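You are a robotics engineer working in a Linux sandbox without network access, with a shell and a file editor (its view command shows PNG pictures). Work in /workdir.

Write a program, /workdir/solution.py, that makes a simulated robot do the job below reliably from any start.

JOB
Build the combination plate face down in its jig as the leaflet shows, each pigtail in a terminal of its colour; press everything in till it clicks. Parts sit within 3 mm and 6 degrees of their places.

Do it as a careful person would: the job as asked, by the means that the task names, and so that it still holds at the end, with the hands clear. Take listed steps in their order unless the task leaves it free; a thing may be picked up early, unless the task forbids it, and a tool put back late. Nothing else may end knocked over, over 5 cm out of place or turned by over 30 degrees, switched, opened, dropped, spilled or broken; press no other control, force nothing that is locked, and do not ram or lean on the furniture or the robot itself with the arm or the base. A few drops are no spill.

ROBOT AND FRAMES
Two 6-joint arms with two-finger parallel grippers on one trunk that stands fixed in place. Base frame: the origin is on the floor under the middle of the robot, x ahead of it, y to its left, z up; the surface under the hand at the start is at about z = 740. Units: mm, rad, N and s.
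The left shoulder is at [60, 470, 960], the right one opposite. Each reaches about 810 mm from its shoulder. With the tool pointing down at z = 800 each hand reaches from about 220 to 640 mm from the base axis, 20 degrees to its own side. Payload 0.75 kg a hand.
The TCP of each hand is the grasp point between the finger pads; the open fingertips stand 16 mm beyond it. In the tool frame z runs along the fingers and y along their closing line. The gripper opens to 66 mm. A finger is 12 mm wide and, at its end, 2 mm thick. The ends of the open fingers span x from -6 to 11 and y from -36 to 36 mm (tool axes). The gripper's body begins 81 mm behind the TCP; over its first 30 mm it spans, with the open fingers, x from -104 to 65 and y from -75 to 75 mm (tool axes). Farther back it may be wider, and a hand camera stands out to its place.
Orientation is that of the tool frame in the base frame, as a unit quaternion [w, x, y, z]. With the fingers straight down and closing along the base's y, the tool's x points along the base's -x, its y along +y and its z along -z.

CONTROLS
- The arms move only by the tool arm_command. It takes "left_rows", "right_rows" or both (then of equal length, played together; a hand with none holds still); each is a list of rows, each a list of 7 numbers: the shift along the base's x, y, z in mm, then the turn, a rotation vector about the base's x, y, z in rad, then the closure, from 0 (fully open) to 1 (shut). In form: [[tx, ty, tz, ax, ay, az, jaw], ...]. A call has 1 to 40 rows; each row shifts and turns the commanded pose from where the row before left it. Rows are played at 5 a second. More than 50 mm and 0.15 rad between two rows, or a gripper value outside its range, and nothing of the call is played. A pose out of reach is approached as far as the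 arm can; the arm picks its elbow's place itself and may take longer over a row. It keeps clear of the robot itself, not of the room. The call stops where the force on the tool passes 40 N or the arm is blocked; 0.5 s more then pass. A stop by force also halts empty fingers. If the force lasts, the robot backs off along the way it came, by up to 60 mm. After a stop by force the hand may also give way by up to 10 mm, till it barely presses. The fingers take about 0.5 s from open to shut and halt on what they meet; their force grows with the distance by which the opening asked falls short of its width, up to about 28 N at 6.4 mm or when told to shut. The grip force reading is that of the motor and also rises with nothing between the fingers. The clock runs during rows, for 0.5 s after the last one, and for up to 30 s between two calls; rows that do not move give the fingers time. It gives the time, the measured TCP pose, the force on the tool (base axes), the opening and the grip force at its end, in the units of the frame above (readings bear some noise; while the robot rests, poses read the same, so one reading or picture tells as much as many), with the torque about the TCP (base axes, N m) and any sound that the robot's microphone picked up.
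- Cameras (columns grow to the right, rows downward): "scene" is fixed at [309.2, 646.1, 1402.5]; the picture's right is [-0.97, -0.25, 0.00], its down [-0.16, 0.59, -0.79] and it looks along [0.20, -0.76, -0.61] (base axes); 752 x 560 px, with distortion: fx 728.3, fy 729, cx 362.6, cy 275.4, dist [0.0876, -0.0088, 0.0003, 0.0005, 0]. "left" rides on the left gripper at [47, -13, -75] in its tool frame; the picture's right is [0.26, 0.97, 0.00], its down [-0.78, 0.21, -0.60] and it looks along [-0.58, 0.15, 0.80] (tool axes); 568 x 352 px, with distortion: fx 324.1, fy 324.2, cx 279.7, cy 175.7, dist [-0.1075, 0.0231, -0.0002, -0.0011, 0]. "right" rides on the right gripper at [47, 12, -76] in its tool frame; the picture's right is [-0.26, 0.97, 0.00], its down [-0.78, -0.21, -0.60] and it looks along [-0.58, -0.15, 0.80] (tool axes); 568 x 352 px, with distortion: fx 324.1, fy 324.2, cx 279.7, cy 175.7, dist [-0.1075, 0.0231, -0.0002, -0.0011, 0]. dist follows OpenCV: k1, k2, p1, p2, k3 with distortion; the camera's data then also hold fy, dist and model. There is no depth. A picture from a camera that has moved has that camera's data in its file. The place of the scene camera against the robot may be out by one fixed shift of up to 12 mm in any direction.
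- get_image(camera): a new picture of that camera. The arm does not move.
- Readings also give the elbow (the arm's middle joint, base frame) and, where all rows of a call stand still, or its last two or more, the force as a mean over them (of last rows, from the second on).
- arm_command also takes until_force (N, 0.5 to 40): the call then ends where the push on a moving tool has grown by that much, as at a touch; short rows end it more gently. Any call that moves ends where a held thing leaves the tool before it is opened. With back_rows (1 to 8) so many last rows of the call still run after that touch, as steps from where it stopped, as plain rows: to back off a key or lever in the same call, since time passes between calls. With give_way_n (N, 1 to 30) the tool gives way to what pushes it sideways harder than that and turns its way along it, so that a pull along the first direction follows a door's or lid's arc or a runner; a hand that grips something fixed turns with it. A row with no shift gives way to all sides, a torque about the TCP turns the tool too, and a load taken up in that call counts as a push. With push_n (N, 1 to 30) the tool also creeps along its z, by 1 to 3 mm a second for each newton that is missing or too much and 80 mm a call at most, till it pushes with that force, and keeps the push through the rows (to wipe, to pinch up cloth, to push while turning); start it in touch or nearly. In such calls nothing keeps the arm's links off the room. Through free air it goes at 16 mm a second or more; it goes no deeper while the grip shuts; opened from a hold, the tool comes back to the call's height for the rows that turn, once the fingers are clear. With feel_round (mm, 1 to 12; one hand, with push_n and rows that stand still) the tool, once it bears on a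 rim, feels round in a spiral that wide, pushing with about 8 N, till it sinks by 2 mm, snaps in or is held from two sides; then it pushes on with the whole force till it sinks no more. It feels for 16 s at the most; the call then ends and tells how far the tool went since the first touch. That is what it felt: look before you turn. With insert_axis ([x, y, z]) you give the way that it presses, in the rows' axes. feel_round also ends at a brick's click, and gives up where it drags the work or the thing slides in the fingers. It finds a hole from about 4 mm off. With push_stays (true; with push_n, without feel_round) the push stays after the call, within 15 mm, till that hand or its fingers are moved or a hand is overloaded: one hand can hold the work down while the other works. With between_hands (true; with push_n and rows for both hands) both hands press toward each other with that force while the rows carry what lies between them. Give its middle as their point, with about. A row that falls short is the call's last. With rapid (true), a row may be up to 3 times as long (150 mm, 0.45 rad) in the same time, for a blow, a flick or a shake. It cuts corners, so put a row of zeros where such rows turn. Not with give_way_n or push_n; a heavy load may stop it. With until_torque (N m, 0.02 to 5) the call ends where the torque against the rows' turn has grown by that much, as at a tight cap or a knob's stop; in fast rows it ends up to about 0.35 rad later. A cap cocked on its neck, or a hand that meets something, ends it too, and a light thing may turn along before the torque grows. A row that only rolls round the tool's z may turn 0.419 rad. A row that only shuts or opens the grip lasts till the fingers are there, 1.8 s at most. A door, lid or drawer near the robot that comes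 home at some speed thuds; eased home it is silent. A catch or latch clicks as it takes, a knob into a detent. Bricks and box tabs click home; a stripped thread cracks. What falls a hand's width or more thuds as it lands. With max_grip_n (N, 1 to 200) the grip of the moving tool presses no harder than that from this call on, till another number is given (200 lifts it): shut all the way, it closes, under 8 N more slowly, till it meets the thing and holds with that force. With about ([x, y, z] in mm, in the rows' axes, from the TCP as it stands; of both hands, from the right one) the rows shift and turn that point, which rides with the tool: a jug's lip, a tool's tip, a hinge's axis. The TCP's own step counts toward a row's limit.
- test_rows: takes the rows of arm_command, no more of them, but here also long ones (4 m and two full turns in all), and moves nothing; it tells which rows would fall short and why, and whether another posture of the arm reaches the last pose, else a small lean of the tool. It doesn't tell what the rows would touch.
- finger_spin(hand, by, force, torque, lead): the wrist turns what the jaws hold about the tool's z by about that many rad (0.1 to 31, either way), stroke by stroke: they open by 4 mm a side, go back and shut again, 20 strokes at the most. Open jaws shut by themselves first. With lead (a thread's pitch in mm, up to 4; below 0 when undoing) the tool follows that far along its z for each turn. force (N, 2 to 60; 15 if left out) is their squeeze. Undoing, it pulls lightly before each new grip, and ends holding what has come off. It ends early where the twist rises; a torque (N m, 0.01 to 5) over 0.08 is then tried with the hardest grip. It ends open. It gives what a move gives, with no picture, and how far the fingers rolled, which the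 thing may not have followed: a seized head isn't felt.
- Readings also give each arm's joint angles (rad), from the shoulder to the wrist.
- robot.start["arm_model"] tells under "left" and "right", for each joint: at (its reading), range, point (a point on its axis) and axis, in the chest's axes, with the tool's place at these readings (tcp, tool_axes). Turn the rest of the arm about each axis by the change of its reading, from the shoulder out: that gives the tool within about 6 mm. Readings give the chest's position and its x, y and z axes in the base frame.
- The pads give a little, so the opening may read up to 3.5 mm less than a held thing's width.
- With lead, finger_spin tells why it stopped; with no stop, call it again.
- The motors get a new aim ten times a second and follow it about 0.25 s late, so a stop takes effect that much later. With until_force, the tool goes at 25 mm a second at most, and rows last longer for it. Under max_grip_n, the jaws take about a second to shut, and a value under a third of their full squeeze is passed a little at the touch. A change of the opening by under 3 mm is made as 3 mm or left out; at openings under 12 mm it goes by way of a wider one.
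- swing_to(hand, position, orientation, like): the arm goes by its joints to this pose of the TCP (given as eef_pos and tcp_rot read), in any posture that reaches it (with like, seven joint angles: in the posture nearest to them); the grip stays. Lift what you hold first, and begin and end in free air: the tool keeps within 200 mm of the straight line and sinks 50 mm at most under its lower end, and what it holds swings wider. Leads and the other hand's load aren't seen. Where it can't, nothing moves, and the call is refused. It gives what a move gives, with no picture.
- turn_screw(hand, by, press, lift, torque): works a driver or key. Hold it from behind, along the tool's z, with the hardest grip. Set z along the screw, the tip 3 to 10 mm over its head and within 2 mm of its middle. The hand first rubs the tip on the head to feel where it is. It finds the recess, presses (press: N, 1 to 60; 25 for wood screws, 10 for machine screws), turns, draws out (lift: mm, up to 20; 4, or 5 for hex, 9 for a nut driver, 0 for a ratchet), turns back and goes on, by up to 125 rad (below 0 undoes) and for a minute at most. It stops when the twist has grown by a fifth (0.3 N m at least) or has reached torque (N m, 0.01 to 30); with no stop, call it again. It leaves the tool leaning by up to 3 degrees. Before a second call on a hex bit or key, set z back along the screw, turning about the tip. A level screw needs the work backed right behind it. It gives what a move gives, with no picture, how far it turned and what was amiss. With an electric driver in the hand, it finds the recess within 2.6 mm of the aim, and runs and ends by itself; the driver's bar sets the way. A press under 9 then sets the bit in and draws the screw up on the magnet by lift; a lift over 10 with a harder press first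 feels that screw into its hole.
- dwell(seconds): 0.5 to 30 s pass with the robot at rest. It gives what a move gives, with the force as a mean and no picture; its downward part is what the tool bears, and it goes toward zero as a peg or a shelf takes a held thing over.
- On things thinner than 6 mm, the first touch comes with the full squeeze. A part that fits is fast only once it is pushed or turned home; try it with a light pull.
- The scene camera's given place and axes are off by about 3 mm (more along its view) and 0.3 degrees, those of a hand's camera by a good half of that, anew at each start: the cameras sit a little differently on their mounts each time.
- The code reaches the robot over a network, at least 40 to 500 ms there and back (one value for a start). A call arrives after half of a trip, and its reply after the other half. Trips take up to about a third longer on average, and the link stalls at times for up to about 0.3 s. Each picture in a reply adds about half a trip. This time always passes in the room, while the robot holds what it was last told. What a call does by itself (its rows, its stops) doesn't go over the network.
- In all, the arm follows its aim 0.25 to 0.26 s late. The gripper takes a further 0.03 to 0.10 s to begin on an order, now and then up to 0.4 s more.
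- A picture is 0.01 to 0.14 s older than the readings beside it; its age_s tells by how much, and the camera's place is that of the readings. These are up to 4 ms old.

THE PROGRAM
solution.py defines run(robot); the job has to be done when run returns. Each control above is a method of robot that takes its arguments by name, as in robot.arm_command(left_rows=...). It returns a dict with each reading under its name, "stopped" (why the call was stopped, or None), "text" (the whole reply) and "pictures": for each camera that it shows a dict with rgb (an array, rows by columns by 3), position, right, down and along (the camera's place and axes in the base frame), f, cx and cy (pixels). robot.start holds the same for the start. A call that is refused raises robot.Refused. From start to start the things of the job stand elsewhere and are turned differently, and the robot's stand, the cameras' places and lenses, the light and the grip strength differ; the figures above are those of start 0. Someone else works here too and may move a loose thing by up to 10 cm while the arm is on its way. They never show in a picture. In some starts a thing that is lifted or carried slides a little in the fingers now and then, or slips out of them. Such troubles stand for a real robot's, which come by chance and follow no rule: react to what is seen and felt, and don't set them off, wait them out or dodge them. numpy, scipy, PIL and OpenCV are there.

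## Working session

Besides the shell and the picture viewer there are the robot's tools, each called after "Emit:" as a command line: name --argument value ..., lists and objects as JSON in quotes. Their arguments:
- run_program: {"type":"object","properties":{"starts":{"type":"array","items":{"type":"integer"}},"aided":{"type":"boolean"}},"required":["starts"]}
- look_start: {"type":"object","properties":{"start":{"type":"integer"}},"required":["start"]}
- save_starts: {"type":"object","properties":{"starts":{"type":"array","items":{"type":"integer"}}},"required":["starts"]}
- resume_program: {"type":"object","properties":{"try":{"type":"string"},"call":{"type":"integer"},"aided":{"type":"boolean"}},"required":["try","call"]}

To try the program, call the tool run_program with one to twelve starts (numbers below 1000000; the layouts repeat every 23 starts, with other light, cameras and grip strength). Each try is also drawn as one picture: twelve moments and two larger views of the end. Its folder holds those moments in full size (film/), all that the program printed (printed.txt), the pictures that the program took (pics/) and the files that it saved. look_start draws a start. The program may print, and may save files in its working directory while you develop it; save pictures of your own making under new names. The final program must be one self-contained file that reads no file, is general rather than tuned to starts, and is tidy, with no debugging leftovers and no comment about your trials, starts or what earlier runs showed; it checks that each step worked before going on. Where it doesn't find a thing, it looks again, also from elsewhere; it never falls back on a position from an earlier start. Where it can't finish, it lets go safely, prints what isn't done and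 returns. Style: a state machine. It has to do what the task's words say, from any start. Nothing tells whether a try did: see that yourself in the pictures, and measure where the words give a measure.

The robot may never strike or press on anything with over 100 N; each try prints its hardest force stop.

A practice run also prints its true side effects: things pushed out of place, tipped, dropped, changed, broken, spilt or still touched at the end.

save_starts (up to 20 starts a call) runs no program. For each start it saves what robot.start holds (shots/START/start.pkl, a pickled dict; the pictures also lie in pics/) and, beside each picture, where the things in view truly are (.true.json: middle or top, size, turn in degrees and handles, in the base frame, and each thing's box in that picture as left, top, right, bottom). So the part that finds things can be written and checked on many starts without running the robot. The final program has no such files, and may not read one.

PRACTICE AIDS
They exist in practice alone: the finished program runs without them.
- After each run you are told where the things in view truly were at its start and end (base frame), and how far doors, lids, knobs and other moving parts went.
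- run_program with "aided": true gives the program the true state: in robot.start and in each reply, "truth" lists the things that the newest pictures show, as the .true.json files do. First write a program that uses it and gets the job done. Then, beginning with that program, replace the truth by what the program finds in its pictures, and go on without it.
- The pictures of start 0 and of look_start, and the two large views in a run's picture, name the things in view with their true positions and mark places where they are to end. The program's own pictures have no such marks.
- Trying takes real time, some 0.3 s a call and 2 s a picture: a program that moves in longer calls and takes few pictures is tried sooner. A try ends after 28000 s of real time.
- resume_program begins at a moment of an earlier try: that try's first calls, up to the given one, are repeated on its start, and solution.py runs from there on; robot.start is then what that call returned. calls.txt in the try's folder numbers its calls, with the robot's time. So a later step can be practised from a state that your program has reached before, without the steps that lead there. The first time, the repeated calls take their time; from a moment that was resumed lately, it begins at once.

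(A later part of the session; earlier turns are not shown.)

```bash
cd /workdir && ls && cat build.sh && wc -l src/*.py && cat src/10_geometry.py src/20_arm.py
```

```text
__pycache__
a.py
an1.py
an10.py
an2.py
an3.py
an4.py
an5.py
an6.py
an7.py
an8.py
an9.py
base.py
build.sh
cal.pkl
dev.py
e1.py
e2.py
e3.py
e4.py
e5.py
exp.py
geo.py
jig_items.pkl
jig_p.pkl
models_dev.py
pics
runs
sheet.py
shots
solution.py
src
start0
v
#!/bin/sh
# usage: build.sh [extra files]  -> solution.py
cd /workdir; cat src/*.py "$@" > solution.py; python3 -m py_compile solution.py
  192 src/10_geometry.py
  110 src/20_arm.py
  191 src/30_vision.py
  132 src/35_shapes.py
  162 src/40_motion.py
  139 src/50_plan.py
  926 total
import itertools
import math

import cv2
import numpy as np
from scipy import ndimage
from scipy.spatial import ConvexHull
from scipy.spatial.transform import Rotation

# ---------------------------------------------------------------------------
# Geometry. Poses are 4 x 4 matrices, lengths mm, angles rad.
# ---------------------------------------------------------------------------

DEG = math.pi / 180
UP = np.array([0.0, 0.0, 1.0])
DOWN = np.diag([-1.0, 1.0, -1.0])
TABLE_Z = 740.0


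def unit(v):
    v = np.asarray(v, float)
    return v / np.linalg.norm(v, axis=-1, keepdims=True)


def wrap(angle):
    return (angle + math.pi) % (2 * math.pi) - math.pi


def rot(vector):
    return cv2.Rodrigues(np.asarray(vector, float))[0]


def rot_x(a):
    c, s = math.cos(a), math.sin(a)
    return np.array([[1, 0, 0], [0, c, -s], [0, s, c]])


def rot_y(a):
    c, s = math.cos(a), math.sin(a)
    return np.array([[c, 0, s], [0, 1, 0], [-s, 0, c]])


def rot_z(a):
    c, s = math.cos(a), math.sin(a)
    return np.array([[c, -s, 0], [s, c, 0], [0, 0, 1]])


def rotvec(matrix):
    return Rotation.from_matrix(matrix).as_rotvec()


def pose(position=(0, 0, 0), rotation=None):
    T = np.eye(4)
    T[:3, 3] = position
    if rotation is not None:
        T[:3, :3] = rotation
    return T


def inverse(T):
    return pose(-T[:3, :3].T @ T[:3, 3], T[:3, :3].T)


def apply(T, points):
    return np.asarray(points, float) @ T[:3, :3].T + T[:3, 3]


def shifted(T, shift):
    return pose(T[:3, 3] + shift, T[:3, :3])


def nudged(T, twist):
    """T shifted by twist[:3] and turned about its own origin by twist[3:]."""
    return pose(T[:3, 3] + twist[:3], rot(twist[3:]) @ T[:3, :3])


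def difference(A, B):
    """The twist for which nudged(B, twist) is A."""
    return np.r_[A[:3, 3] - B[:3, 3], rotvec(A[:3, :3] @ B[:3, :3].T)]


def heading(vector):
    return math.atan2(vector[1], vector[0])


def tilt_of(T):
    return math.acos(np.clip(T[2, 2], -1, 1))


def box(x0, x1, y0, y1, z0, z1):
    return np.array(list(itertools.product((x0, x1), (y0, y1), (z0, z1))), float)


def mirrored(solids, *axes):
    """The solids with their mirror images across the given axes."""
    for axis in axes:
        flip = np.where(np.arange(3) == axis, -1, 1)
        solids = solids + [s * flip for s in solids]
    return solids


def circle(centre, radius, count=20):
    a = np.linspace(0, 2 * math.pi, count + 1)
    return np.asarray(centre, float) + radius * np.c_[np.cos(a), np.sin(a), 0 * a]


class Shape:
    """A rigid thing: convex solids, plus lines drawn on them.

    It holds sample points along every edge that a camera could see.
    """

    def __init__(self, solids, lines=(), spacing=2.0):
        self.solids = self.bulk = [np.asarray(s, float) for s in solids]
        self.corners = np.vstack(self.solids)
        hulls = [ConvexHull(s) for s in self.solids]
        faces = [np.unique(h.equations.round(6), axis=0) for h in hulls]
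        most = max(len(f) for f in faces)
        self.planes = np.array([np.vstack([f] + [f[:1]] * (most - len(f))) for f in faces])
        points, tangents = self._sample([e for h in hulls for e in self._creases(h)], spacing)
        real = self._is_crease(points, tangents)
        points, tangents = points[real], tangents[real]
        if len(lines):
            drawn = self._sample([e for line in lines for e in zip(line[:-1], line[1:])], spacing)
            points, tangents = np.vstack([points, drawn[0]]), np.vstack([tangents, drawn[1]])
        self.points, self.tangents = points, tangents

    @staticmethod
    def _creases(hull):
        for i, neighbours in enumerate(hull.neighbors):
            for k, j in enumerate(neighbours):
                if j > i and hull.equations[i, :3] @ hull.equations[j, :3] < 0.95:
                    yield hull.points[np.delete(hull.simplices[i], k)]

    @staticmethod
    def _sample(segments, spacing):
        points, tangents = [], []
        for a, b in segments:
            count = max(1, round(np.linalg.norm(b - a) / spacing))
            points.append(a + np.outer((np.arange(count) + 0.5) / count, b - a))
            tangents.append(np.tile(unit(b - a), (count, 1)))
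        return np.vstack(points), np.vstack(tangents)

    def _is_crease(self, points, tangents):
        u = unit(np.cross(tangents, [0.31, 0.52, 0.79]))
        v = np.cross(tangents, u)
        filled = sum(self.clearance(points + 0.2 * (math.cos(a) * u + math.sin(a) * v)) < 0
                     for a in np.arange(16) * math.pi / 8)
        return (filled != 8) & (filled != 16)

    def outline(self, eye):
        """Points and tangents of the edges that may show from this eye."""
        return self.points, self.tangents

    def clearance(self, points):
        """Roughly how far each point lies outside the shape."""
        height = np.einsum('sfk,nk->nsf', self.planes[..., :3], points) + self.planes[..., 3]
        return height.max(2).min(1)

    def hides(self, eye, points):
        """Whether the shape stands between the eye and each point."""
        rays = points - eye
        rays *= 1 - 0.4 / np.linalg.norm(rays, axis=1, keepdims=True)
        slope = np.einsum('sfk,nk->nsf', self.planes[..., :3], rays)
        height = self.planes[..., :3] @ eye + self.planes[..., 3] + 0.03
        crossing = -height / np.where(np.abs(slope) < 1e-9, 1e-9, slope)
        enter = np.where(slope < 0, crossing, 0).max(2)
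        leave = np.where(slope >= 0, crossing, 1).min(2)
        return (np.maximum(enter, 0) < np.minimum(leave, 1)).any(1)


class Rod(Shape):
    """A round rod along z, in sections (from, to, radius). Its outline depends on the eye."""

    def __init__(self, sections):
        super().__init__([np.vstack([circle((0, 0, z), 0.5 * r, 6)[:-1] for z in (z0 + 0.5, z1 - 0.5)])
                          for z0, z1, r in sections])
        self.sections = sections
        self.bulk = [np.vstack([circle((0, 0, z), r, 8)[:-1] for z in (z0, z1)]) for z0, z1, r in sections]
        self.corners = np.vstack(self.bulk)

    def outline(self, eye):
        toward = unit([eye[0], eye[1], 0])
        across = np.cross(UP, toward)
        sides = [(z0 * UP + k * r * across, z1 * UP + k * r * across) for z0, z1, r in self.sections for k in (-1, 1)]
        ends = []
        for z0, z1, r in self.sections:
            for z, outward in ((z0, -1), (z1, 1)):
                if not any(a <= z + outward * 0.1 <= b and wider > r for a, b, wider in self.sections):
                    rim = z * UP - 0.8 * r * toward * np.sign((eye[2] - z) * outward)
                    ends.append((rim - 0.6 * r * across, rim + 0.6 * r * across))
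        return [np.vstack(pair) for pair in zip(self._sample(sides, 1.5), self._sample(ends, 0.3))]


# ---------------------------------------------------------------------------
# The arms' kinematics and the hand's shape.
# ---------------------------------------------------------------------------

UPPER_ARM = np.array([59.55, 0.0, 300.0])
FOREARM = 300.0
HAND = 199.72
REACH = 599.0
JOINT_MIN = np.array([-1.2, -1.7, 0.2, -2.6, 0.2, -2.95])
JOINT_MAX = np.array([2.6, 1.15, 2.9, 2.6, 2.1, 2.95])
WRIST_TO_TOOL = rot_y(math.pi / 2)
FULL_OPENING = 66.0


class Chain:
    """Kinematics of one six-joint arm; the left one mirrors the right."""

    def __init__(self, side):
        self.sign = 1.0 if side == 'right' else -1.0
        self.shoulder = np.array([60.0, -470.0 * self.sign, 960.0])

    def links(self, q):
        """The tool's pose, the six joint axes and a point on each."""
        g = self.sign
        upper = rot_z(g * q[0]) @ rot_y(q[1])
        lower = upper @ rot_y(q[2] - math.pi / 2)
        hand = lower @ rot_x(g * q[3]) @ rot_y(q[4])
        elbow = self.shoulder + upper @ UPPER_ARM
        wrist = elbow + lower[:, 0] * FOREARM
        tool = pose(wrist + hand[:, 0] * HAND, hand @ rot_x(g * q[5]) @ WRIST_TO_TOOL)
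        axes = np.array([g * UP, upper[:, 1], upper[:, 1], g * lower[:, 0], hand[:, 1], g * hand[:, 0]])
        return tool, axes, np.array([self.shoulder, self.shoulder, elbow, wrist, wrist, wrist])

    def tool(self, q):
        return self.links(q)[0]

    def jacobian(self, q, point=None):
        """Twist of the hand, taken at a point, per unit of each joint."""
        tool, axes, points = self.links(q)
        point = tool[:3, 3] if point is None else point
        return np.vstack([np.cross(axes, point - points).T, axes.T])

    def joints(self, T):
        """Joint angles for one tool pose or a stack of them, and the wrist's distance from the shoulder."""
        wrist = T[..., :3, 3] - T[..., :3, 2] * HAND - self.shoulder
        upper, bend = np.linalg.norm(UPPER_ARM), math.atan2(UPPER_ARM[0], UPPER_ARM[2])
        distance = np.linalg.norm(wrist, axis=-1)
        d = np.clip(distance, 50.0, upper + FOREARM - 0.01)
        waist = np.arctan2(wrist[..., 1], wrist[..., 0])
        shoulder = (np.arccos(wrist[..., 2] / distance) - bend
                    - np.arccos((upper ** 2 + d * d - FOREARM ** 2) / (2 * upper * d)))
        elbow = math.pi + bend - np.arccos((upper ** 2 + FOREARM ** 2 - d * d) / (2 * upper * FOREARM))
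        lower = Rotation.from_euler('ZY', np.stack([waist, shoulder + elbow - math.pi / 2], -1).reshape(-1, 2))
        M = lower.inv().as_matrix().reshape(T[..., :3, :3].shape) @ T[..., :3, :3] @ WRIST_TO_TOOL.T
        twist, roll = np.arctan2(M[..., 1, 0], -M[..., 2, 0]), np.arctan2(M[..., 0, 1], M[..., 0, 2])
        pitch = np.arccos(np.clip(M[..., 0, 0], -1, 1))
        g = self.sign
        return np.stack([g * waist, shoulder, elbow, g * twist, pitch, g * roll], -1), distance

    def weight_torques(self, q):
        """About what torque, in N m, the arm's own weight puts on each joint."""
        tool, axes, points = self.links(q)
        masses = ((0.8, (points[1] + points[2]) / 2, 2), (0.7, (points[2] + points[3]) / 2, 3),
                  (0.9, apply(tool, [0, 0, -120]), 6))
        return sum(kg * 9.81e-3 * (np.cross(centre - points, -UP) * axes).sum(1) * (np.arange(6) < carriers)
                   for kg, centre, carriers in masses)


def finger(opening):
    """The two fingers in the tool frame, as convex solids."""
    taper = [box(-2.3 - 0.215 * d, 7.3 + 0.228 * d, 0, 1.2 + 0.4 * d, 16 - d, 16 - d) for d in range(0, 81, 10)]
    knuckle = [(21, -41), (26, -46), (29.5, -50.7), (31, -54.8), (30, -58.5), (25, -63), (18, -67), (10, -50)]
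    parts = [np.vstack(pair) for pair in zip(taper[:-1], taper[1:])]
    parts += [np.array([(x, y, z) for x, z in knuckle for y in (y0, y0 + 9)]) for y0 in (0, 9, 18)]
    return mirrored([p + [0, opening / 2, 0] for p in parts], 1)


def surface(solids, spacing):
    """Points spread over the faces of convex solids."""
    points = []
    for solid in solids:
        for a, b, c in solid[ConvexHull(solid).simplices]:
            n = math.ceil(2 * max(np.linalg.norm([b - a, c - a, c - b], axis=1)) / spacing)
            points += [a + (b - a) * i / n + (c - a) * j / n for i in range(n + 1) for j in range(n + 1 - i)]
    points = np.array(points)
    kept = np.unique(np.round(points / spacing), axis=0, return_index=True)[1]
    return np.unique(np.vstack([points[kept]] + list(solids)), axis=0)


def finger_slice(near, far):
    """The room that one finger takes between two distances from its tip."""
    return np.vstack([box(min(-4.5, -2.3 - 0.215 * d), max(10.5, 7.3 + 0.228 * d), 0, 2 + 0.38 * d, 16 - d, 16 - d)
                      for d in (near, far)])


TIP = np.array([3.0, 0.0, 16.0])
TIP_HALF_WIDTH = 7.5
HAND_BODY = [box(-104, 65, -75, 75, -150, -81), box(30, 75, -45, 45, -110, -62), box(-35, 35, -35, 35, -235, -150)]
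HAND_SOLIDS = Shape(HAND_BODY + [box(-22, 32, -62, 62, -81, -30), box(-13, 18, -52, 52, -30, 16)])
FINGERTIP_POINTS = surface([finger_slice(0, 14), finger_slice(14, 35)], 3.5)
FINGER_POINTS = surface([finger_slice(35, 95), box(15, 31, 0, 27, -63, -44)], 7)
BODY_POINTS = surface(HAND_BODY, 18)


def hand_points(opening):
    """Points on the fingertips, the fingers and the body of a hand with this opening."""
    return [np.vstack(mirrored([points + [0, opening / 2, 0]], 1)) for points in (FINGERTIP_POINTS, FINGER_POINTS)
            ] + [BODY_POINTS]
```

```bash
cd /workdir && cat src/30_vision.py src/35_shapes.py
```

```text
# ---------------------------------------------------------------------------
# Pictures, and fitting a shape's edges to them.
# ---------------------------------------------------------------------------

OPPONENT = np.array([[0.33, 0.34, 0.33], [0.9, -0.9, 0.0], [0.35, 0.35, -0.7]], np.float32)


def sample(image, uv):
    """The image, interpolated at an array of pixel positions."""
    uv = np.asarray(uv, np.float32)
    flat = uv.reshape(-1, 2)
    flat = np.vstack([flat, np.zeros((-len(flat) % 256, 2), np.float32)]).reshape(-1, 256, 2)
    values = cv2.remap(image, flat, None, cv2.INTER_LINEAR, borderMode=cv2.BORDER_REPLICATE)
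    values = values.reshape((-1,) + image.shape[2:])[:uv.size // 2]
    return values.reshape(uv.shape[:-1] + image.shape[2:])


class View:
    """One picture, with its camera's lens and pose."""

    def __init__(self, picture):
        self.rgb = np.asarray(picture['rgb'], np.float32)
        self.focal = np.array([picture['f'], picture.get('fy', picture['f'])])
        self.centre = np.array([picture['cx'], picture['cy']])
        self.dist = np.array(picture.get('dist', [0] * 5), float)
        axes = np.array([picture['right'], picture['down'], picture['along']], float).T
        self.T = pose(picture['position'], Rotation.from_matrix(axes).as_matrix())
        self.size = np.array(self.rgb.shape[1::-1])
        self.free = np.zeros(self.rgb.shape[:2], np.uint8)
        self.free[3:-3, 3:-3] = 1
        level = np.percentile(self.rgb[::4, ::4, 1], 70)
        smooth = cv2.GaussianBlur(self.rgb, (0, 0), 0.7) @ OPPONENT.T * (150 / max(level, 30))
        self.dx = cv2.Sobel(smooth, cv2.CV_32F, 1, 0, scale=0.125)
        self.dy = cv2.Sobel(smooth, cv2.CV_32F, 0, 1, scale=0.125)

    def pixels(self, local):
        """Pixel positions of points given in the camera's frame."""
        xy = local[..., :2] / np.maximum(local[..., 2:], 1.0)
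        xy = np.clip(xy, -3, 3)
        k1, k2, p1, p2, k3 = self.dist
        x, y = xy[..., 0], xy[..., 1]
        r2 = np.minimum(x * x + y * y, 2.0)
        radial = 1 + r2 * (k1 + r2 * (k2 + r2 * k3))
        bent = np.stack([x * radial + 2 * p1 * x * y + p2 * (r2 + 2 * x * x),
                         y * radial + 2 * p2 * x * y + p1 * (r2 + 2 * y * y)], -1)
        return bent * self.focal + self.centre

    def project(self, points):
        return self.pixels(apply(inverse(self.T), points))

    def rays(self, uv):
        K = np.array([[self.focal[0], 0, self.centre[0]], [0, self.focal[1], self.centre[1]], [0, 0, 1]])
        xy = cv2.undistortPoints(np.asarray(uv, float).reshape(-1, 1, 2), K, self.dist).reshape(-1, 2)
        return unit(np.c_[xy, np.ones(len(xy))]) @ self.T[:3, :3].T

    def on_level(self, uv, z):
        rays = self.rays(uv)
        return self.T[:3, 3] + rays * ((z - self.T[2, 3]) / np.minimum(rays[:, 2:], -1e-3))

    def is_free(self, uv):
        ij = np.clip(np.rint(uv), 0, self.size - 1).astype(int)
        return self.free[ij[..., 1], ij[..., 0]] > 0

    def silhouette(self, solids, T):
        mask = np.zeros_like(self.free)
        to_camera = inverse(self.T) @ T
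        for solid in solids:
            local = apply(to_camera, solid)
            if local[:, 2].min() > 5:
                outline = cv2.convexHull(np.rint(self.pixels(local) * 8).astype(np.int32))
                cv2.fillConvexPoly(mask, outline, 1, shift=3)
        return mask

    def cover(self, solids, T, margin=3):
        """Leave out the pixels behind these solids."""
        kernel = np.ones((2 * margin + 1,) * 2, np.uint8)
        self.free[cv2.dilate(self.silhouette(solids, T), kernel) > 0] = 0

    def contrast(self, uv, normals):
        """Strength of an edge across the given normals, per pixel."""
        across = sample(self.dx, uv) * normals[..., :1] + sample(self.dy, uv) * normals[..., 1:]
        return np.linalg.norm(across, axis=-1) * self.is_free(uv)


class Edges:
    """The edge points of a shape that one view can see."""

    def __init__(self, view, shape, T, others=()):
        self.view = view
        eye = view.T[:3, 3]
        points, tangents = shape.outline(apply(inverse(T), eye))
        world = apply(T, points)
        seen = view.is_free(view.project(world)) & (apply(inverse(view.T), world)[:, 2] > 20)
        for other, place in [(shape, T)] + list(others):
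            into = inverse(place)
            seen[seen] = ~other.hides(apply(into, eye), apply(into, world[seen]))
        self.points, self.tangents = points[seen], tangents[seen]

    def __len__(self):
        return len(self.points)

    def project(self, T):
        """Pixel positions, normals, and how many pixels of edge each point stands for."""
        local = inverse(self.view.T) @ T
        uv = self.view.pixels(apply(local, self.points))
        along = self.view.pixels(apply(local, self.points + self.tangents)) - uv
        length = np.linalg.norm(along, axis=1) + 1e-9
        return uv, along[:, ::-1] * [1, -1] / length[:, None], np.minimum(length / 2, 1.0)

    def best_shift(self, T, reach):
        """The shift of the picture, within reach pixels, that puts the most contrast on the edges."""
        uv, normals, weight = self.project(T)
        every = slice(None, None, max(1, len(uv) // 250))
        uv, normals, weight = uv[every], normals[every], weight[every]
        steps = np.arange(-reach, reach + 0.1, 1.0 if reach < 10 else 1.5)
        shifts = np.stack(np.meshgrid(steps, steps), -1).reshape(-1, 2)
        contrast = self.view.contrast(uv + shifts[:, None], normals[None])
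        score = (contrast / (contrast + 6)) @ weight
        return shifts[np.argmax(score * (1 - 0.08 * (shifts ** 2).sum(1) / reach ** 2))]

    def match(self, T, reach):
        """For each point: offset to the nearest strong edge along its normal, and a weight."""
        uv, normals, weight = self.project(T)
        steps = np.arange(-reach - 0.5, reach + 0.6, 0.5)
        probes = uv[:, None] + steps[:, None] * normals[:, None]
        side = normals[:, None, ::-1] * [1, -1]
        contrast = sum(self.view.contrast(probes + k * side, normals[:, None]) for k in (-1, 0, 1)) / 3
        left, mid, right = contrast[:, :-2], contrast[:, 1:-1], contrast[:, 2:]
        peak = (mid >= left) & (mid > right) & (np.minimum(left, right) > 0)
        strength = np.where(peak, mid ** 2 / (mid ** 2 + 25), 0)
        best = np.argmax(strength * np.exp(-(steps[1:-1] / reach) ** 2), 1)
        left, mid, right, strength = (a[np.arange(len(uv)), best] for a in (left, mid, right, strength))
        fine = np.clip(0.25 * (right - left) / np.maximum(2 * mid - left - right, 1e-6), -0.25, 0.25)
        return steps[1:-1][best] + fine, strength, weight, normals

    def slopes(self, T, normals):
        """Pixels moved along the normals per unit of each component of a twist of T."""
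        into = inverse(self.view.T)
        arms = self.points @ T[:3, :3].T
        local = apply(into, arms + T[:3, 3])
        uv = self.view.pixels(local)
        moved = [((self.view.pixels(local + 0.1 * axis) - uv) * normals).sum(1) * 10 for axis in into[:3, :3].T]
        linear = np.stack(moved, 1)
        return np.hstack([linear, np.cross(arms, linear)])


class Fit:
    """A pose found in pictures: its information matrix and the share of edges that agree."""

    def __init__(self, T, information, support, count):
        self.T, self.information, self.support, self.count = T, information, support, count


def spread(shift, turn, height=None, yaw=None):
    """Information matrix of a pose that is known to about so many mm and degrees."""
    sigma = [shift, shift, height or shift, turn * DEG, turn * DEG, (yaw or turn) * DEG]
    return np.diag(1 / np.square(sigma))


def fit_shape(views, shape, guess, prior, others=(), search=0, reaches=(5, 3.5, 2.5, 2, 1.5, 1.5)):
    """Refine the pose of a shape by its edges, starting from guess and held near it by prior."""
    T = guess
    if search:
        view = views[0]
        edges = Edges(view, shape, T, others)
        if len(edges) >= 10:
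            shift = edges.best_shift(T, search)
            _, normals, _ = edges.project(T)
            J = edges.slopes(T, normals)
            T = nudged(T, np.linalg.solve(J.T @ J / 50 + prior, J.T @ (normals @ shift) / 50))
    information, support, count = np.zeros((6, 6)), 0.0, 0.0
    for step, reach in enumerate(reaches):
        if step % 2 == 0:
            seen = [e for e in (Edges(v, shape, T, others) for v in views) if len(e) >= 5]
        if not seen:
            return Fit(T, np.zeros((6, 6)), 0.0, 0.0)
        matches = [e.match(T, reach) for e in seen]
        J = np.vstack([e.slopes(T, m[3]) for e, m in zip(seen, matches)])
        offset, strength, weight = (np.concatenate([m[k] for m in matches]) for k in range(3))
        twist = np.zeros(6)
        for scale in (reach, reach / 2, reach / 3):
            miss = offset - J @ twist
            trust = strength * weight / (1 + (miss / scale) ** 2) ** 2
            information = J.T @ (J * trust[:, None])
            twist = np.linalg.solve(information + prior, J.T @ (trust * offset) - prior @ difference(T, guess))
        T = nudged(T, twist)
        count = weight.sum()
        support = (strength * weight * (np.abs(offset - J @ twist) < 1.0)).sum() / count
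    return Fit(T, information, support, count)


# ---------------------------------------------------------------------------
# The things of the job, each in its own frame, and the ways to hold them.
# ---------------------------------------------------------------------------

JIG_TOP = TABLE_Z + 16
BLOCK_TOP = TABLE_Z + 22
HOLE_DEPTH = 12.0
BLOCK_HOLES = np.array([(x, y, 0.0) for x in (18, -18) for y in (48, 16, -16, -48)])
WIRE_LENGTH, WIRE_RADIUS, BARE_END = 76.0, 1.75, 11.0
PLATE_FLOOR = 2.0
MODULE_HEIGHT = 34.0
SLOT_PITCH = 23.7


def jig_shape():
    """Origin: the middle of the board's top; y along its length."""
    section = [(0, 0), (10, 0), (10, 9.7), (2.3, 9.7), (0, 4.5)]
    side = np.array([(40.1 + u, y, z) for u, z in section for y in (30, 54)])
    end = np.array([(x, 59.75 + u, z) for u, z in section for x in (-22, 22)])
    return Shape([box(-62, 62, -85, 85, -16, 0)] + mirrored([side], 0, 1) + mirrored([end], 1),
                 mirrored([circle((52, 77, 2.4), 3.5, 12)], 0, 1))


def plate_shape():
    """Origin: the middle of its face; y along its length."""
    sides = [box(23.3, 39.5, -59, 59, 0, PLATE_FLOOR), box(37.3, 39.5, -59, 59, 0, 8.7)]
    ends = [box(-39.5, 39.5, 36.1, 59, 0, PLATE_FLOOR), box(-39.5, 39.5, 56.8, 59, 0, 8.7)]
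    return Shape(mirrored(sides, 0) + mirrored(ends, 1))


def frame_shape():
    """Origin: the middle of its flat side; y along its length."""
    def collar(inner, outer):
        return [(inner, 0), (outer, 0), (outer, 15.8), (inner + 1.3, 15.8), (inner, 12.8)]

    sides = [box(22.7, 36.5, -56, 56, 0, 2.5), box(35.3, 36.5, -56, 56, 0, 5.2),
             np.array([(x, y, z) for x, z in collar(22.7, 26.5) for y in (-38.5, 38.5)])]
    ends = [box(-36.5, 36.5, 35.1, 56, 0, 2.5), box(-36.5, 36.5, 54.8, 56, 0, 5.2), box(-23, 23, 11.5, 12.3, 0, 14),
            np.array([(x, y, z) for y, z in collar(35.1, 38.5) for x in (-23, 23)])]
    return Shape(mirrored(sides, 0) + mirrored(ends, 1), mirrored([circle((22, 48.9, 2.5), 3.3, 10)], 0, 1))


def module_shape():
    """Origin: the middle of its face; x along its length, z toward the terminals."""
    body = np.array([(s * x, y, z) for x, z in ((21.1, 0), (22.6, 1.5), (22.6, 18))
                     for s in (-1, 1) for y in (-10.6, 10.6)])
    return Shape([body, box(-25.5, 25.5, -10.6, 10.6, 17.8, 20.3), box(-20.1, 20.1, -10.3, 10.3, 20, MODULE_HEIGHT)],
                 spacing=1.5)


JIG = jig_shape()
BLOCK = Shape([box(-36, 36, -64, 64, -22, 0)], [circle(hole, 3.2, 8) for hole in BLOCK_HOLES])
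X_AXIS, Y_AXIS, _ = np.eye(3)


class Grip:
    """A pose of the tool on a part, in the part's frame."""

    def __init__(self, T, width, opening, fits, cost):
        self.T, self.width, self.opening, self.fits, self.cost = T, width, opening, fits, cost


def grips(centre, closing, up, width, leans, depth, side=99.0, spare=7.0, fits=-1, cost=0.0):
    """Grips that close on centre, leaning from up about the closing line, each both ways round.

    The fingertips go as far past the centre as depth (against up) and side allow.
    Those that lean by no more than fits degrees serve to fit the part.
    """
    found = []
    for lean in leans:
        sine, cosine = abs(math.sin(lean * DEG)), abs(math.cos(lean * DEG))
        past = min((depth - TIP_HALF_WIDTH * sine) / max(cosine, 1e-3),
                   (side - TIP_HALF_WIDTH * cosine) / max(sine, 1e-3), 8.0)
        along = -rot(closing * lean * DEG) @ up
        for y in (closing, -closing):
            R = np.c_[np.cross(y, along), y, along]
            T = pose(centre + along * past - R @ TIP, R)
            found.append(Grip(T, width, min(width + 2 * spare, FULL_OPENING), abs(lean) <= fits, cost))
    return found


class Kind:
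    """A kind of part: its shape, its grips, and the ways it rests on a table (poses with the table at z = 0)."""

    def __init__(self, shape, holds, rests):
        self.shape, self.grips = shape, holds
        self.centre = (shape.corners.min(0) + shape.corners.max(0)) / 2
        self.radius = np.linalg.norm(shape.corners - self.centre, axis=1).max()
        self.points = surface(shape.bulk, 5)
        turned = [pose(rotation=R) @ pose(-self.centre) for R in rests]
        self.rests = [shifted(T, -apply(T, shape.corners)[:, 2].min() * UP) for T in turned]


def plate_kind():
    leans, holds = range(-40, 41, 5), []
    for s in (-1, 1):
        holds += grips([s * 38.4, 0, 6], X_AXIS, UP, 2.2, leans, 3.4, fits=40)
        holds += grips([0, s * 57.9, 6], Y_AXIS, UP, 2.2, leans, 3.4, cost=1.0)
    return Kind(plate_shape(), holds, [np.eye(3)])


def frame_kind():
    leans = range(-40, 41, 5)
    holds = grips([0, 0, 12], X_AXIS, UP, 53, leans, 6.2, fits=40)
    for s in (-1, 1):
        holds += grips([0, s * 36.8, 12], Y_AXIS, UP, 3.4, leans, 6.2, cost=1.0)
    return Kind(frame_shape(), holds, [np.eye(3)])


def module_kind():
    leans = list(range(-90, -50, 10)) + list(range(-50, 51, 5)) + list(range(60, 91, 10))
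    holds = grips([0, 0, 28.6], X_AXIS, UP, 40, leans, 7.6, 8.5, fits=35)
    holds += grips([0, 0, 8], X_AXIS, -UP, 45, range(-90, 91, 15), 8.5, 8.5, cost=0.3)
    for s in (-1, 1):
        holds += grips([0, 0, 17], UP, s * Y_AXIS, MODULE_HEIGHT, range(-50, 51, 10), 8.5, spare=9, cost=0.3)
        holds += grips([0, 0, 17], Y_AXIS, s * UP, 21, range(-90, 91, 15), 12, spare=9, cost=0.3)
    return Kind(module_shape(), holds, [np.eye(3), rot_x(90 * DEG), rot_x(-90 * DEG)])


def wire_kind():
    """Origin: the end that goes into the terminal; z along it."""
    shape = Rod([(0, BARE_END, 1.05), (BARE_END, WIRE_LENGTH - BARE_END, WIRE_RADIUS),
                 (WIRE_LENGTH - BARE_END, WIRE_LENGTH, 1.05)])
    holds = []
    for height, cost in ((42, 0.0), (50, 0.15), (58, 0.4)):
        holds += grips([0, 0, height], Y_AXIS, UP, 3.5, range(0, 51, 5), 12, spare=5.5, fits=50, cost=cost)
    return Kind(shape, holds, [])


PLATE, FRAME, MODULE, WIRE = plate_kind(), frame_kind(), module_kind(), wire_kind()
```

```bash
cd /workdir && cat src/40_motion.py src/50_plan.py
```

```text
# ---------------------------------------------------------------------------
# Moving one arm.
# ---------------------------------------------------------------------------

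# A joint rests this far (rad) from its command: it sags under weight and trails by its friction.
SAG = np.array([0.0, 3.3, 2.0, 11.0, 8.0, 0.0]) * 1e-3
FRICTION = np.array([2.8, 10.0, 6.0, 2.8, 5.0, 2.3]) * 1e-3
FRICTION_PER_TORQUE = np.array([0.0, 1.4, 0.0, 0.0, 0.0, 0.0]) * 1e-3
STIFFNESS = np.array([300.0, 265.0, 227.0, 60.0, 60.0, 30.0]) * 1e3
SEVEN = [0, 1, 3, 4, 5, 6]


def between(A, B, step, turn=0.1):
    """Poses along the straight way from A to B, without A."""
    twist = difference(B, A)
    count = max(1, math.ceil(max(np.linalg.norm(twist[:3]) / step, np.linalg.norm(twist[3:]) / turn)))
    return [nudged(A, twist * k / count) for k in range(1, count + 1)]


class Arm:
    """One arm. Poses given to it and taken from it are true poses, not those that it reads."""

    def __init__(self, robot, side):
        self.robot, self.side, self.chain = robot, side, Chain(side)
        self.offsets, self.base = np.zeros(6), np.eye(4)
        self.read(robot.start)
        self.given_mount = inverse(self.chain.tool(self.q)) @ View(robot.start['pictures'][side]).T
        self.mount = self.given_mount
        self.direction = np.zeros(6)
        self.command = self.q - self.lag(self.q)
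        self.in_step = False
        self.jaw = 0.0

    def read(self, reply):
        side = self.side
        q = np.array(reply[side + '_joint angles'])[SEVEN]
        w, x, y, z = reply[side + '_tcp_rot']
        self.q = self.fuse(q, pose(reply[side + '_eef_pos'], Rotation.from_quat([x, y, z, w]).as_matrix()))
        self.opening = reply[side + '_gripper_width']
        self.force = np.array(reply[side + '_wrist_force'])
        self.reply = reply

    def fuse(self, q, T):
        """The joint angles that agree best with a reading of the joints and one of the pose."""
        scale = np.array([0.15] * 3 + [0.001] * 3)
        J = self.chain.jacobian(q) / scale[:, None]
        return q + np.linalg.solve(J.T @ J + np.eye(6) / 0.0007 ** 2, J.T @ (difference(T, self.chain.tool(q)) / scale))

    def tool(self, q=None):
        return self.base @ self.chain.tool((self.q if q is None else q) + self.offsets)

    def joints(self, T):
        return self.chain.joints(inverse(self.base) @ T)[0] - self.offsets

    def reaches(self, T, spare=0.0):
        q, distance = self.chain.joints(inverse(self.base) @ T)
        return (distance < REACH - spare) & ((q > JOINT_MIN) & (q < JOINT_MAX)).all(-1)

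    def lag(self, q):
        torques = self.chain.weight_torques(q)
        return SAG * torques - self.direction * (FRICTION + FRICTION_PER_TORQUE * np.abs(torques))

    def play(self, commands, hold=0, **options):
        """Send joint commands as rows; return what was heard on the way."""
        rows, T = [], self.chain.tool(self.command)
        for command in commands:
            for step in between(T, self.chain.tool(command), 48, 0.14):
                rows.append([float(v) for v in difference(step, T)] + [self.jaw])
                T = step
            self.command = command
        rows += [[0.0] * 6 + [self.jaw]] * hold
        for first in range(0, len(rows), 40):
            self.read(self.robot.arm_command(**{self.side + '_rows': rows[first:first + 40]}, **options))
            if self.reply['stopped'] or 'out of reach' in self.reply['text']:
                self.in_step = False
                break

    def follow(self, path, hold=0, **options):
        """Go through these joint angles, allowing for sag and friction."""
        commands, last = [], self.q
        for q in path:
            moves = np.abs(q - last) > 0.0015
            self.direction = np.where(moves, np.sign(q - last), self.direction)
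            last = np.where(moves, q, last)
            commands.append(q - self.lag(q))
        self.play(commands, hold, **options)

    def go(self, T, step=25.0, hold=0, **options):
        self.follow([self.joints(way) for way in between(self.tool(), T, step)], hold, **options)

    def swing(self, q):
        """Go to these joint angles by an absolute order, which puts the command in step again."""
        self.direction = np.sign(q - self.q)
        self.command = q - self.lag(q)
        T = self.chain.tool(self.command)
        x, y, z, w = Rotation.from_matrix(T[:3, :3]).as_quat()
        self.read(self.robot.swing_to(hand=self.side, position=T[:3, 3].tolist(), orientation=[w, x, y, z],
                                      like=np.insert(self.command, 2, 0.0).tolist()))
        self.in_step = True

    def look(self):
        view = View(self.robot.get_image(camera=self.side)['pictures'][self.side])
        view.arm, view.q = self, self.fuse(self.q, view.T @ inverse(self.given_mount))
        view.T = self.tool(view.q) @ self.mount
        view.cover(finger(self.opening), self.tool(view.q), 7)
        return view


class Calibration:
    """Finds the jig's pose, and each arm's joint offsets, footing and camera mount, from views of the jig."""

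    ARM_SPREAD = np.r_[1.0 * DEG, 0.5 * DEG, 0.5 * DEG, [2.5 * DEG] * 3, [2.0] * 3, [0.17 * DEG] * 3,
                       [1.0] * 3, [0.3 * DEG] * 3]
    JIG_SPREAD = np.array([30.0, 30.0, 0.3, 0.1 * DEG, 0.1 * DEG, 10 * DEG])
    FLOOR = np.diag(np.square([0.25] * 3 + [0.001] * 3))

    def __init__(self, arms, jig):
        self.arms, self.first_jig, self.jig = arms, jig, jig
        self.x = np.zeros(18 * len(arms) + 6)
        self.seen = []

    def add(self, view, fit):
        covariance = 4 * np.linalg.inv(fit.information + spread(10, 5)) + self.FLOOR
        self.seen.append((view.arm, view.q, inverse(view.T) @ fit.T, np.linalg.inv(np.linalg.cholesky(covariance))))

    def count(self, arm):
        return sum(seen[0] is arm for seen in self.seen)

    def solve(self):
        prior = np.diag(1 / np.square(np.r_[np.tile(self.ARM_SPREAD, len(self.arms)), self.JIG_SPREAD]))
        for tolerance in (100, 100, 10, 5, 5):
            H, g = prior.copy(), -prior @ self.x
            for arm, q, relative, whiten in self.seen:
                miss, J = self._miss(arm, q, relative)
                miss, J = whiten @ miss, whiten @ J
                trust = 1 / (1 + miss @ miss / tolerance ** 2)
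                H += trust * J.T @ J
                g -= trust * J.T @ miss
            self.x += np.linalg.solve(H, g)
            self.jig = nudged(self.first_jig, self.x[-6:])
            for arm, x in zip(self.arms, self.x[:-6].reshape(-1, 18)):
                arm.offsets = x[:6].copy()
                arm.mount = nudged(arm.given_mount, x[6:12])
                arm.base = nudged(pose(arm.chain.shoulder), x[12:]) @ pose(-arm.chain.shoulder)

    def _miss(self, arm, q, relative):
        tool = arm.tool(q)
        camera = tool @ arm.mount
        seen = camera @ relative
        point = seen[:3, 3]

        def rigid(axes, pivot):
            return np.block([[axes, np.cross(axes.T, point - pivot).T], [np.zeros((3, 3)), axes]])

        J = np.zeros((6, len(self.x)))
        first = 18 * self.arms.index(arm)
        J[:, first:first + 18] = np.hstack([arm.chain.jacobian(q + arm.offsets, point),
                                            rigid(tool[:3, :3], camera[:3, 3]), rigid(np.eye(3), arm.chain.shoulder)])
        J[:, -6:] = -np.eye(6)
        return difference(seen, self.jig), J


# ---------------------------------------------------------------------------
# What stands on the table, and ways round it.
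# ---------------------------------------------------------------------------

MAP_ORIGIN = np.array([100, -700])
MAP_SIZE = (860, 1400)
TRAVEL_GAP = 30.0
LIFT = 25.0
REGRIP_COST = 4.0


class Terrain:
    """A map of how high things stand, in cells of one millimetre."""

    WIDENING = (1, 4, 10)
    HEADROOM = (0.0, 3.0, 8.0)

    def __init__(self, ground, things):
        self.height = ground.copy()
        for shape, T in things:
            self._add(shape, T)
        self.widened = [cv2.dilate(self.height, cv2.getStructuringElement(cv2.MORPH_ELLIPSE, (2 * r + 1,) * 2))
                        for r in self.WIDENING]

    def _add(self, shape, T):
        for solid in shape.bulk:
            corners = apply(T, solid)
            low = np.clip(np.floor(corners[:, :2].min(0) - MAP_ORIGIN), 0, MAP_SIZE).astype(int)
            high = np.clip(np.ceil(corners[:, :2].max(0) - MAP_ORIGIN) + 1, 0, MAP_SIZE).astype(int)
            cells = np.moveaxis(np.mgrid[low[0]:high[0], low[1]:high[1]], 0, -1) + MAP_ORIGIN
            planes = ConvexHull(corners).equations
            slope = np.where(np.abs(planes[:, 2]) < 1e-6, 1e-6, planes[:, 2])
            level = -(cells @ planes[:, :2].T + planes[:, 3]) / slope
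            top, bottom = level[..., slope > 0].min(-1), level[..., slope < 0].max(-1)
            patch = self.height[low[0]:high[0], low[1]:high[1]]
            np.maximum(patch, np.where(top >= bottom, top, 0), out=patch)

    def gap(self, points, grade):
        """How far above the map the points lie; a higher grade keeps a wider margin."""
        cells = np.clip(np.rint(points[..., :2] - MAP_ORIGIN), 0, np.subtract(MAP_SIZE, 1)).astype(np.int32)
        return points[..., 2] - self.widened[grade][cells[..., 0], cells[..., 1]] - self.HEADROOM[grade]

    def hand_gap(self, tools, opening, load=None, least_grade=0):
        """The least gap under a hand, and what it carries, for each of a stack of tool poses."""
        groups = list(enumerate(hand_points(opening))) + ([] if load is None else [(0, load)])
        turns, places = np.swapaxes(tools[..., :3, :3], -1, -2), tools[..., None, :3, 3]
        return np.min([self.gap(points @ turns + places, max(grade, least_grade)).min(-1)
                       for grade, points in groups], 0)


def within_reach(arm, T):
    """The pose, drawn toward the shoulder if it lies too far from it."""
    wrist = apply(T, [0, 0, -HAND]) - arm.chain.shoulder
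    longest = math.sqrt(max((REACH + 1) ** 2 - wrist[2] ** 2, 1.0))
    return shifted(T, np.r_[wrist[:2], 0] * min(longest / np.linalg.norm(wrist[:2]) - 1, 0))


def route(arm, goal, terrain, opening, load=None):
    """Joint angles that lead from where the arm is to the goal, well above what stands between."""
    first, last = arm.q, arm.joints(goal)
    count = 2 + int(np.abs((last - first) / [0.04, 0.05, 0.08, 0.1, 0.1, 0.12]).max())
    tools = np.array([arm.tool(q) for q in np.linspace(first, last, count)])
    lifts = np.maximum(TRAVEL_GAP - terrain.hand_gap(tools, opening, load, 2), 0)
    lifts = ndimage.uniform_filter1d(ndimage.maximum_filter1d(lifts, 5, mode='nearest'), 3, mode='nearest')
    raised = [shifted(T, lift * UP) for T, lift in zip(tools, lifts)]
    ways = between(tools[0], raised[0], 15) + raised[1:] + between(raised[-1], goal, 20)
    return [arm.joints(within_reach(arm, T)) for T in ways]


def posture_cost(arm, tools):
    """How awkward each of a stack of tool poses is; infinite where the arm can't take it and lift from it."""
    q, distance = arm.chain.joints(inverse(arm.base) @ tools)
    lifted = tools.copy()
    lifted[..., 2, 3] += LIFT
    lean = np.arccos(np.clip(-tools[..., 2, 2], -1, 1))
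    cost = (2 * lean ** 2 + (np.maximum(distance - 570, 0) / 35) ** 2 + 0.2 * q[..., 3] ** 2
            + 0.6 * (q[..., 5] / JOINT_MAX[5]) ** 4 + 3 * np.maximum(0.6 - q[..., 4], 0))
    return np.where(arm.reaches(tools) & arm.reaches(lifted) & (lean < 60 * DEG), cost, np.inf)


def grip_costs(arms, kind, places, terrain):
    """Cost of each grip on a part at each of these places, as [place, arm, grip]."""
    tools = np.array(places)[:, None] @ np.array([grip.T for grip in kind.grips])
    costs = np.stack([posture_cost(arm, tools) for arm in arms], 1)
    sizes = np.array([(grip.width, grip.opening) for grip in kind.grips])
    for size in np.unique(sizes, axis=0):
        where = np.nonzero(np.isfinite(costs).any(1) & (sizes == size).all(1))
        for first in range(0, len(where[0]), 500):
            place, grip = (index[first:first + 500] for index in where)
            gap = np.minimum(*(terrain.hand_gap(tools[place, grip], opening) for opening in size))
            costs[place[gap < 0], :, grip[gap < 0]] = np.inf
    return costs


class Move:
    """One carry: which arm takes the part by which grip, from what pose to what pose."""

    def __init__(self, arm, grip, source, target, final, cost):
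        self.arm, self.grip, self.source, self.target, self.final, self.cost = arm, grip, source, target, final, cost


def plan_move(arms, kind, sources, goals, stops, terrain, may_fit=True):
    """The first carry on the cheapest way from one of the sources to one of the goals, or None.

    Sources are pairs of a pose and an extra cost. Stops are poses where the part may be set down for a new grip.
    """
    own = np.array([grip.cost for grip in kind.grips])
    at_source = grip_costs(arms, kind, [T for T, _ in sources], terrain) + own
    at_source += np.array([extra for _, extra in sources])[:, None, None]
    at_goal = grip_costs(arms, kind, goals, terrain) + np.where([grip.fits for grip in kind.grips], 0, np.inf)
    targets, onward = list(goals), at_goal + (0 if may_fit else np.inf)
    if len(stops) and (at_source.min(0) + onward.min(0)).min() > REGRIP_COST:
        at_stop = grip_costs(arms, kind, stops, terrain)
        ahead = at_goal.min(0)
        for _ in range(3):
            rest = (at_stop + own + ahead).min((1, 2), keepdims=True) + REGRIP_COST
            ahead = np.minimum(ahead, (at_stop + rest).min(0))
        targets, onward = targets + list(stops), np.concatenate([onward, at_stop + rest])
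    total = at_source.min(0) + onward.min(0)
    arm, grip = np.unravel_index(np.argmin(total), total.shape)
    if not np.isfinite(total[arm, grip]):
        return None
    target = np.argmin(onward[:, arm, grip])
    return Move(arms[arm], kind.grips[grip], sources[np.argmin(at_source[:, arm, grip])][0], targets[target],
                target < len(goals), total[arm, grip])


def viewpoints(arm, target, distance):
    """A stack of tool poses from which the arm's camera has the target in the middle of its picture."""
    toward = heading(target - arm.chain.shoulder)
    leans = [(0, 0)] + [(turn, lean) for lean in (15, 30, 45) for turn in range(-135, 181, 45)]
    turns = np.array([rot_z(toward + turn * DEG) @ rot_y(-lean * DEG) @ rot_z(-turn * DEG) @ DOWN @ rot_z(roll * DEG)
                      for turn, lean in leans for roll in range(-150, 151, 25)])
    tools = np.tile(np.eye(4), (len(turns), 1, 1))
    tools[:, :3, :3] = turns
    tools[:, :3, 3] = target - turns @ apply(arm.mount, unit([0, -0.12, 1]) * distance)
    return tools
```

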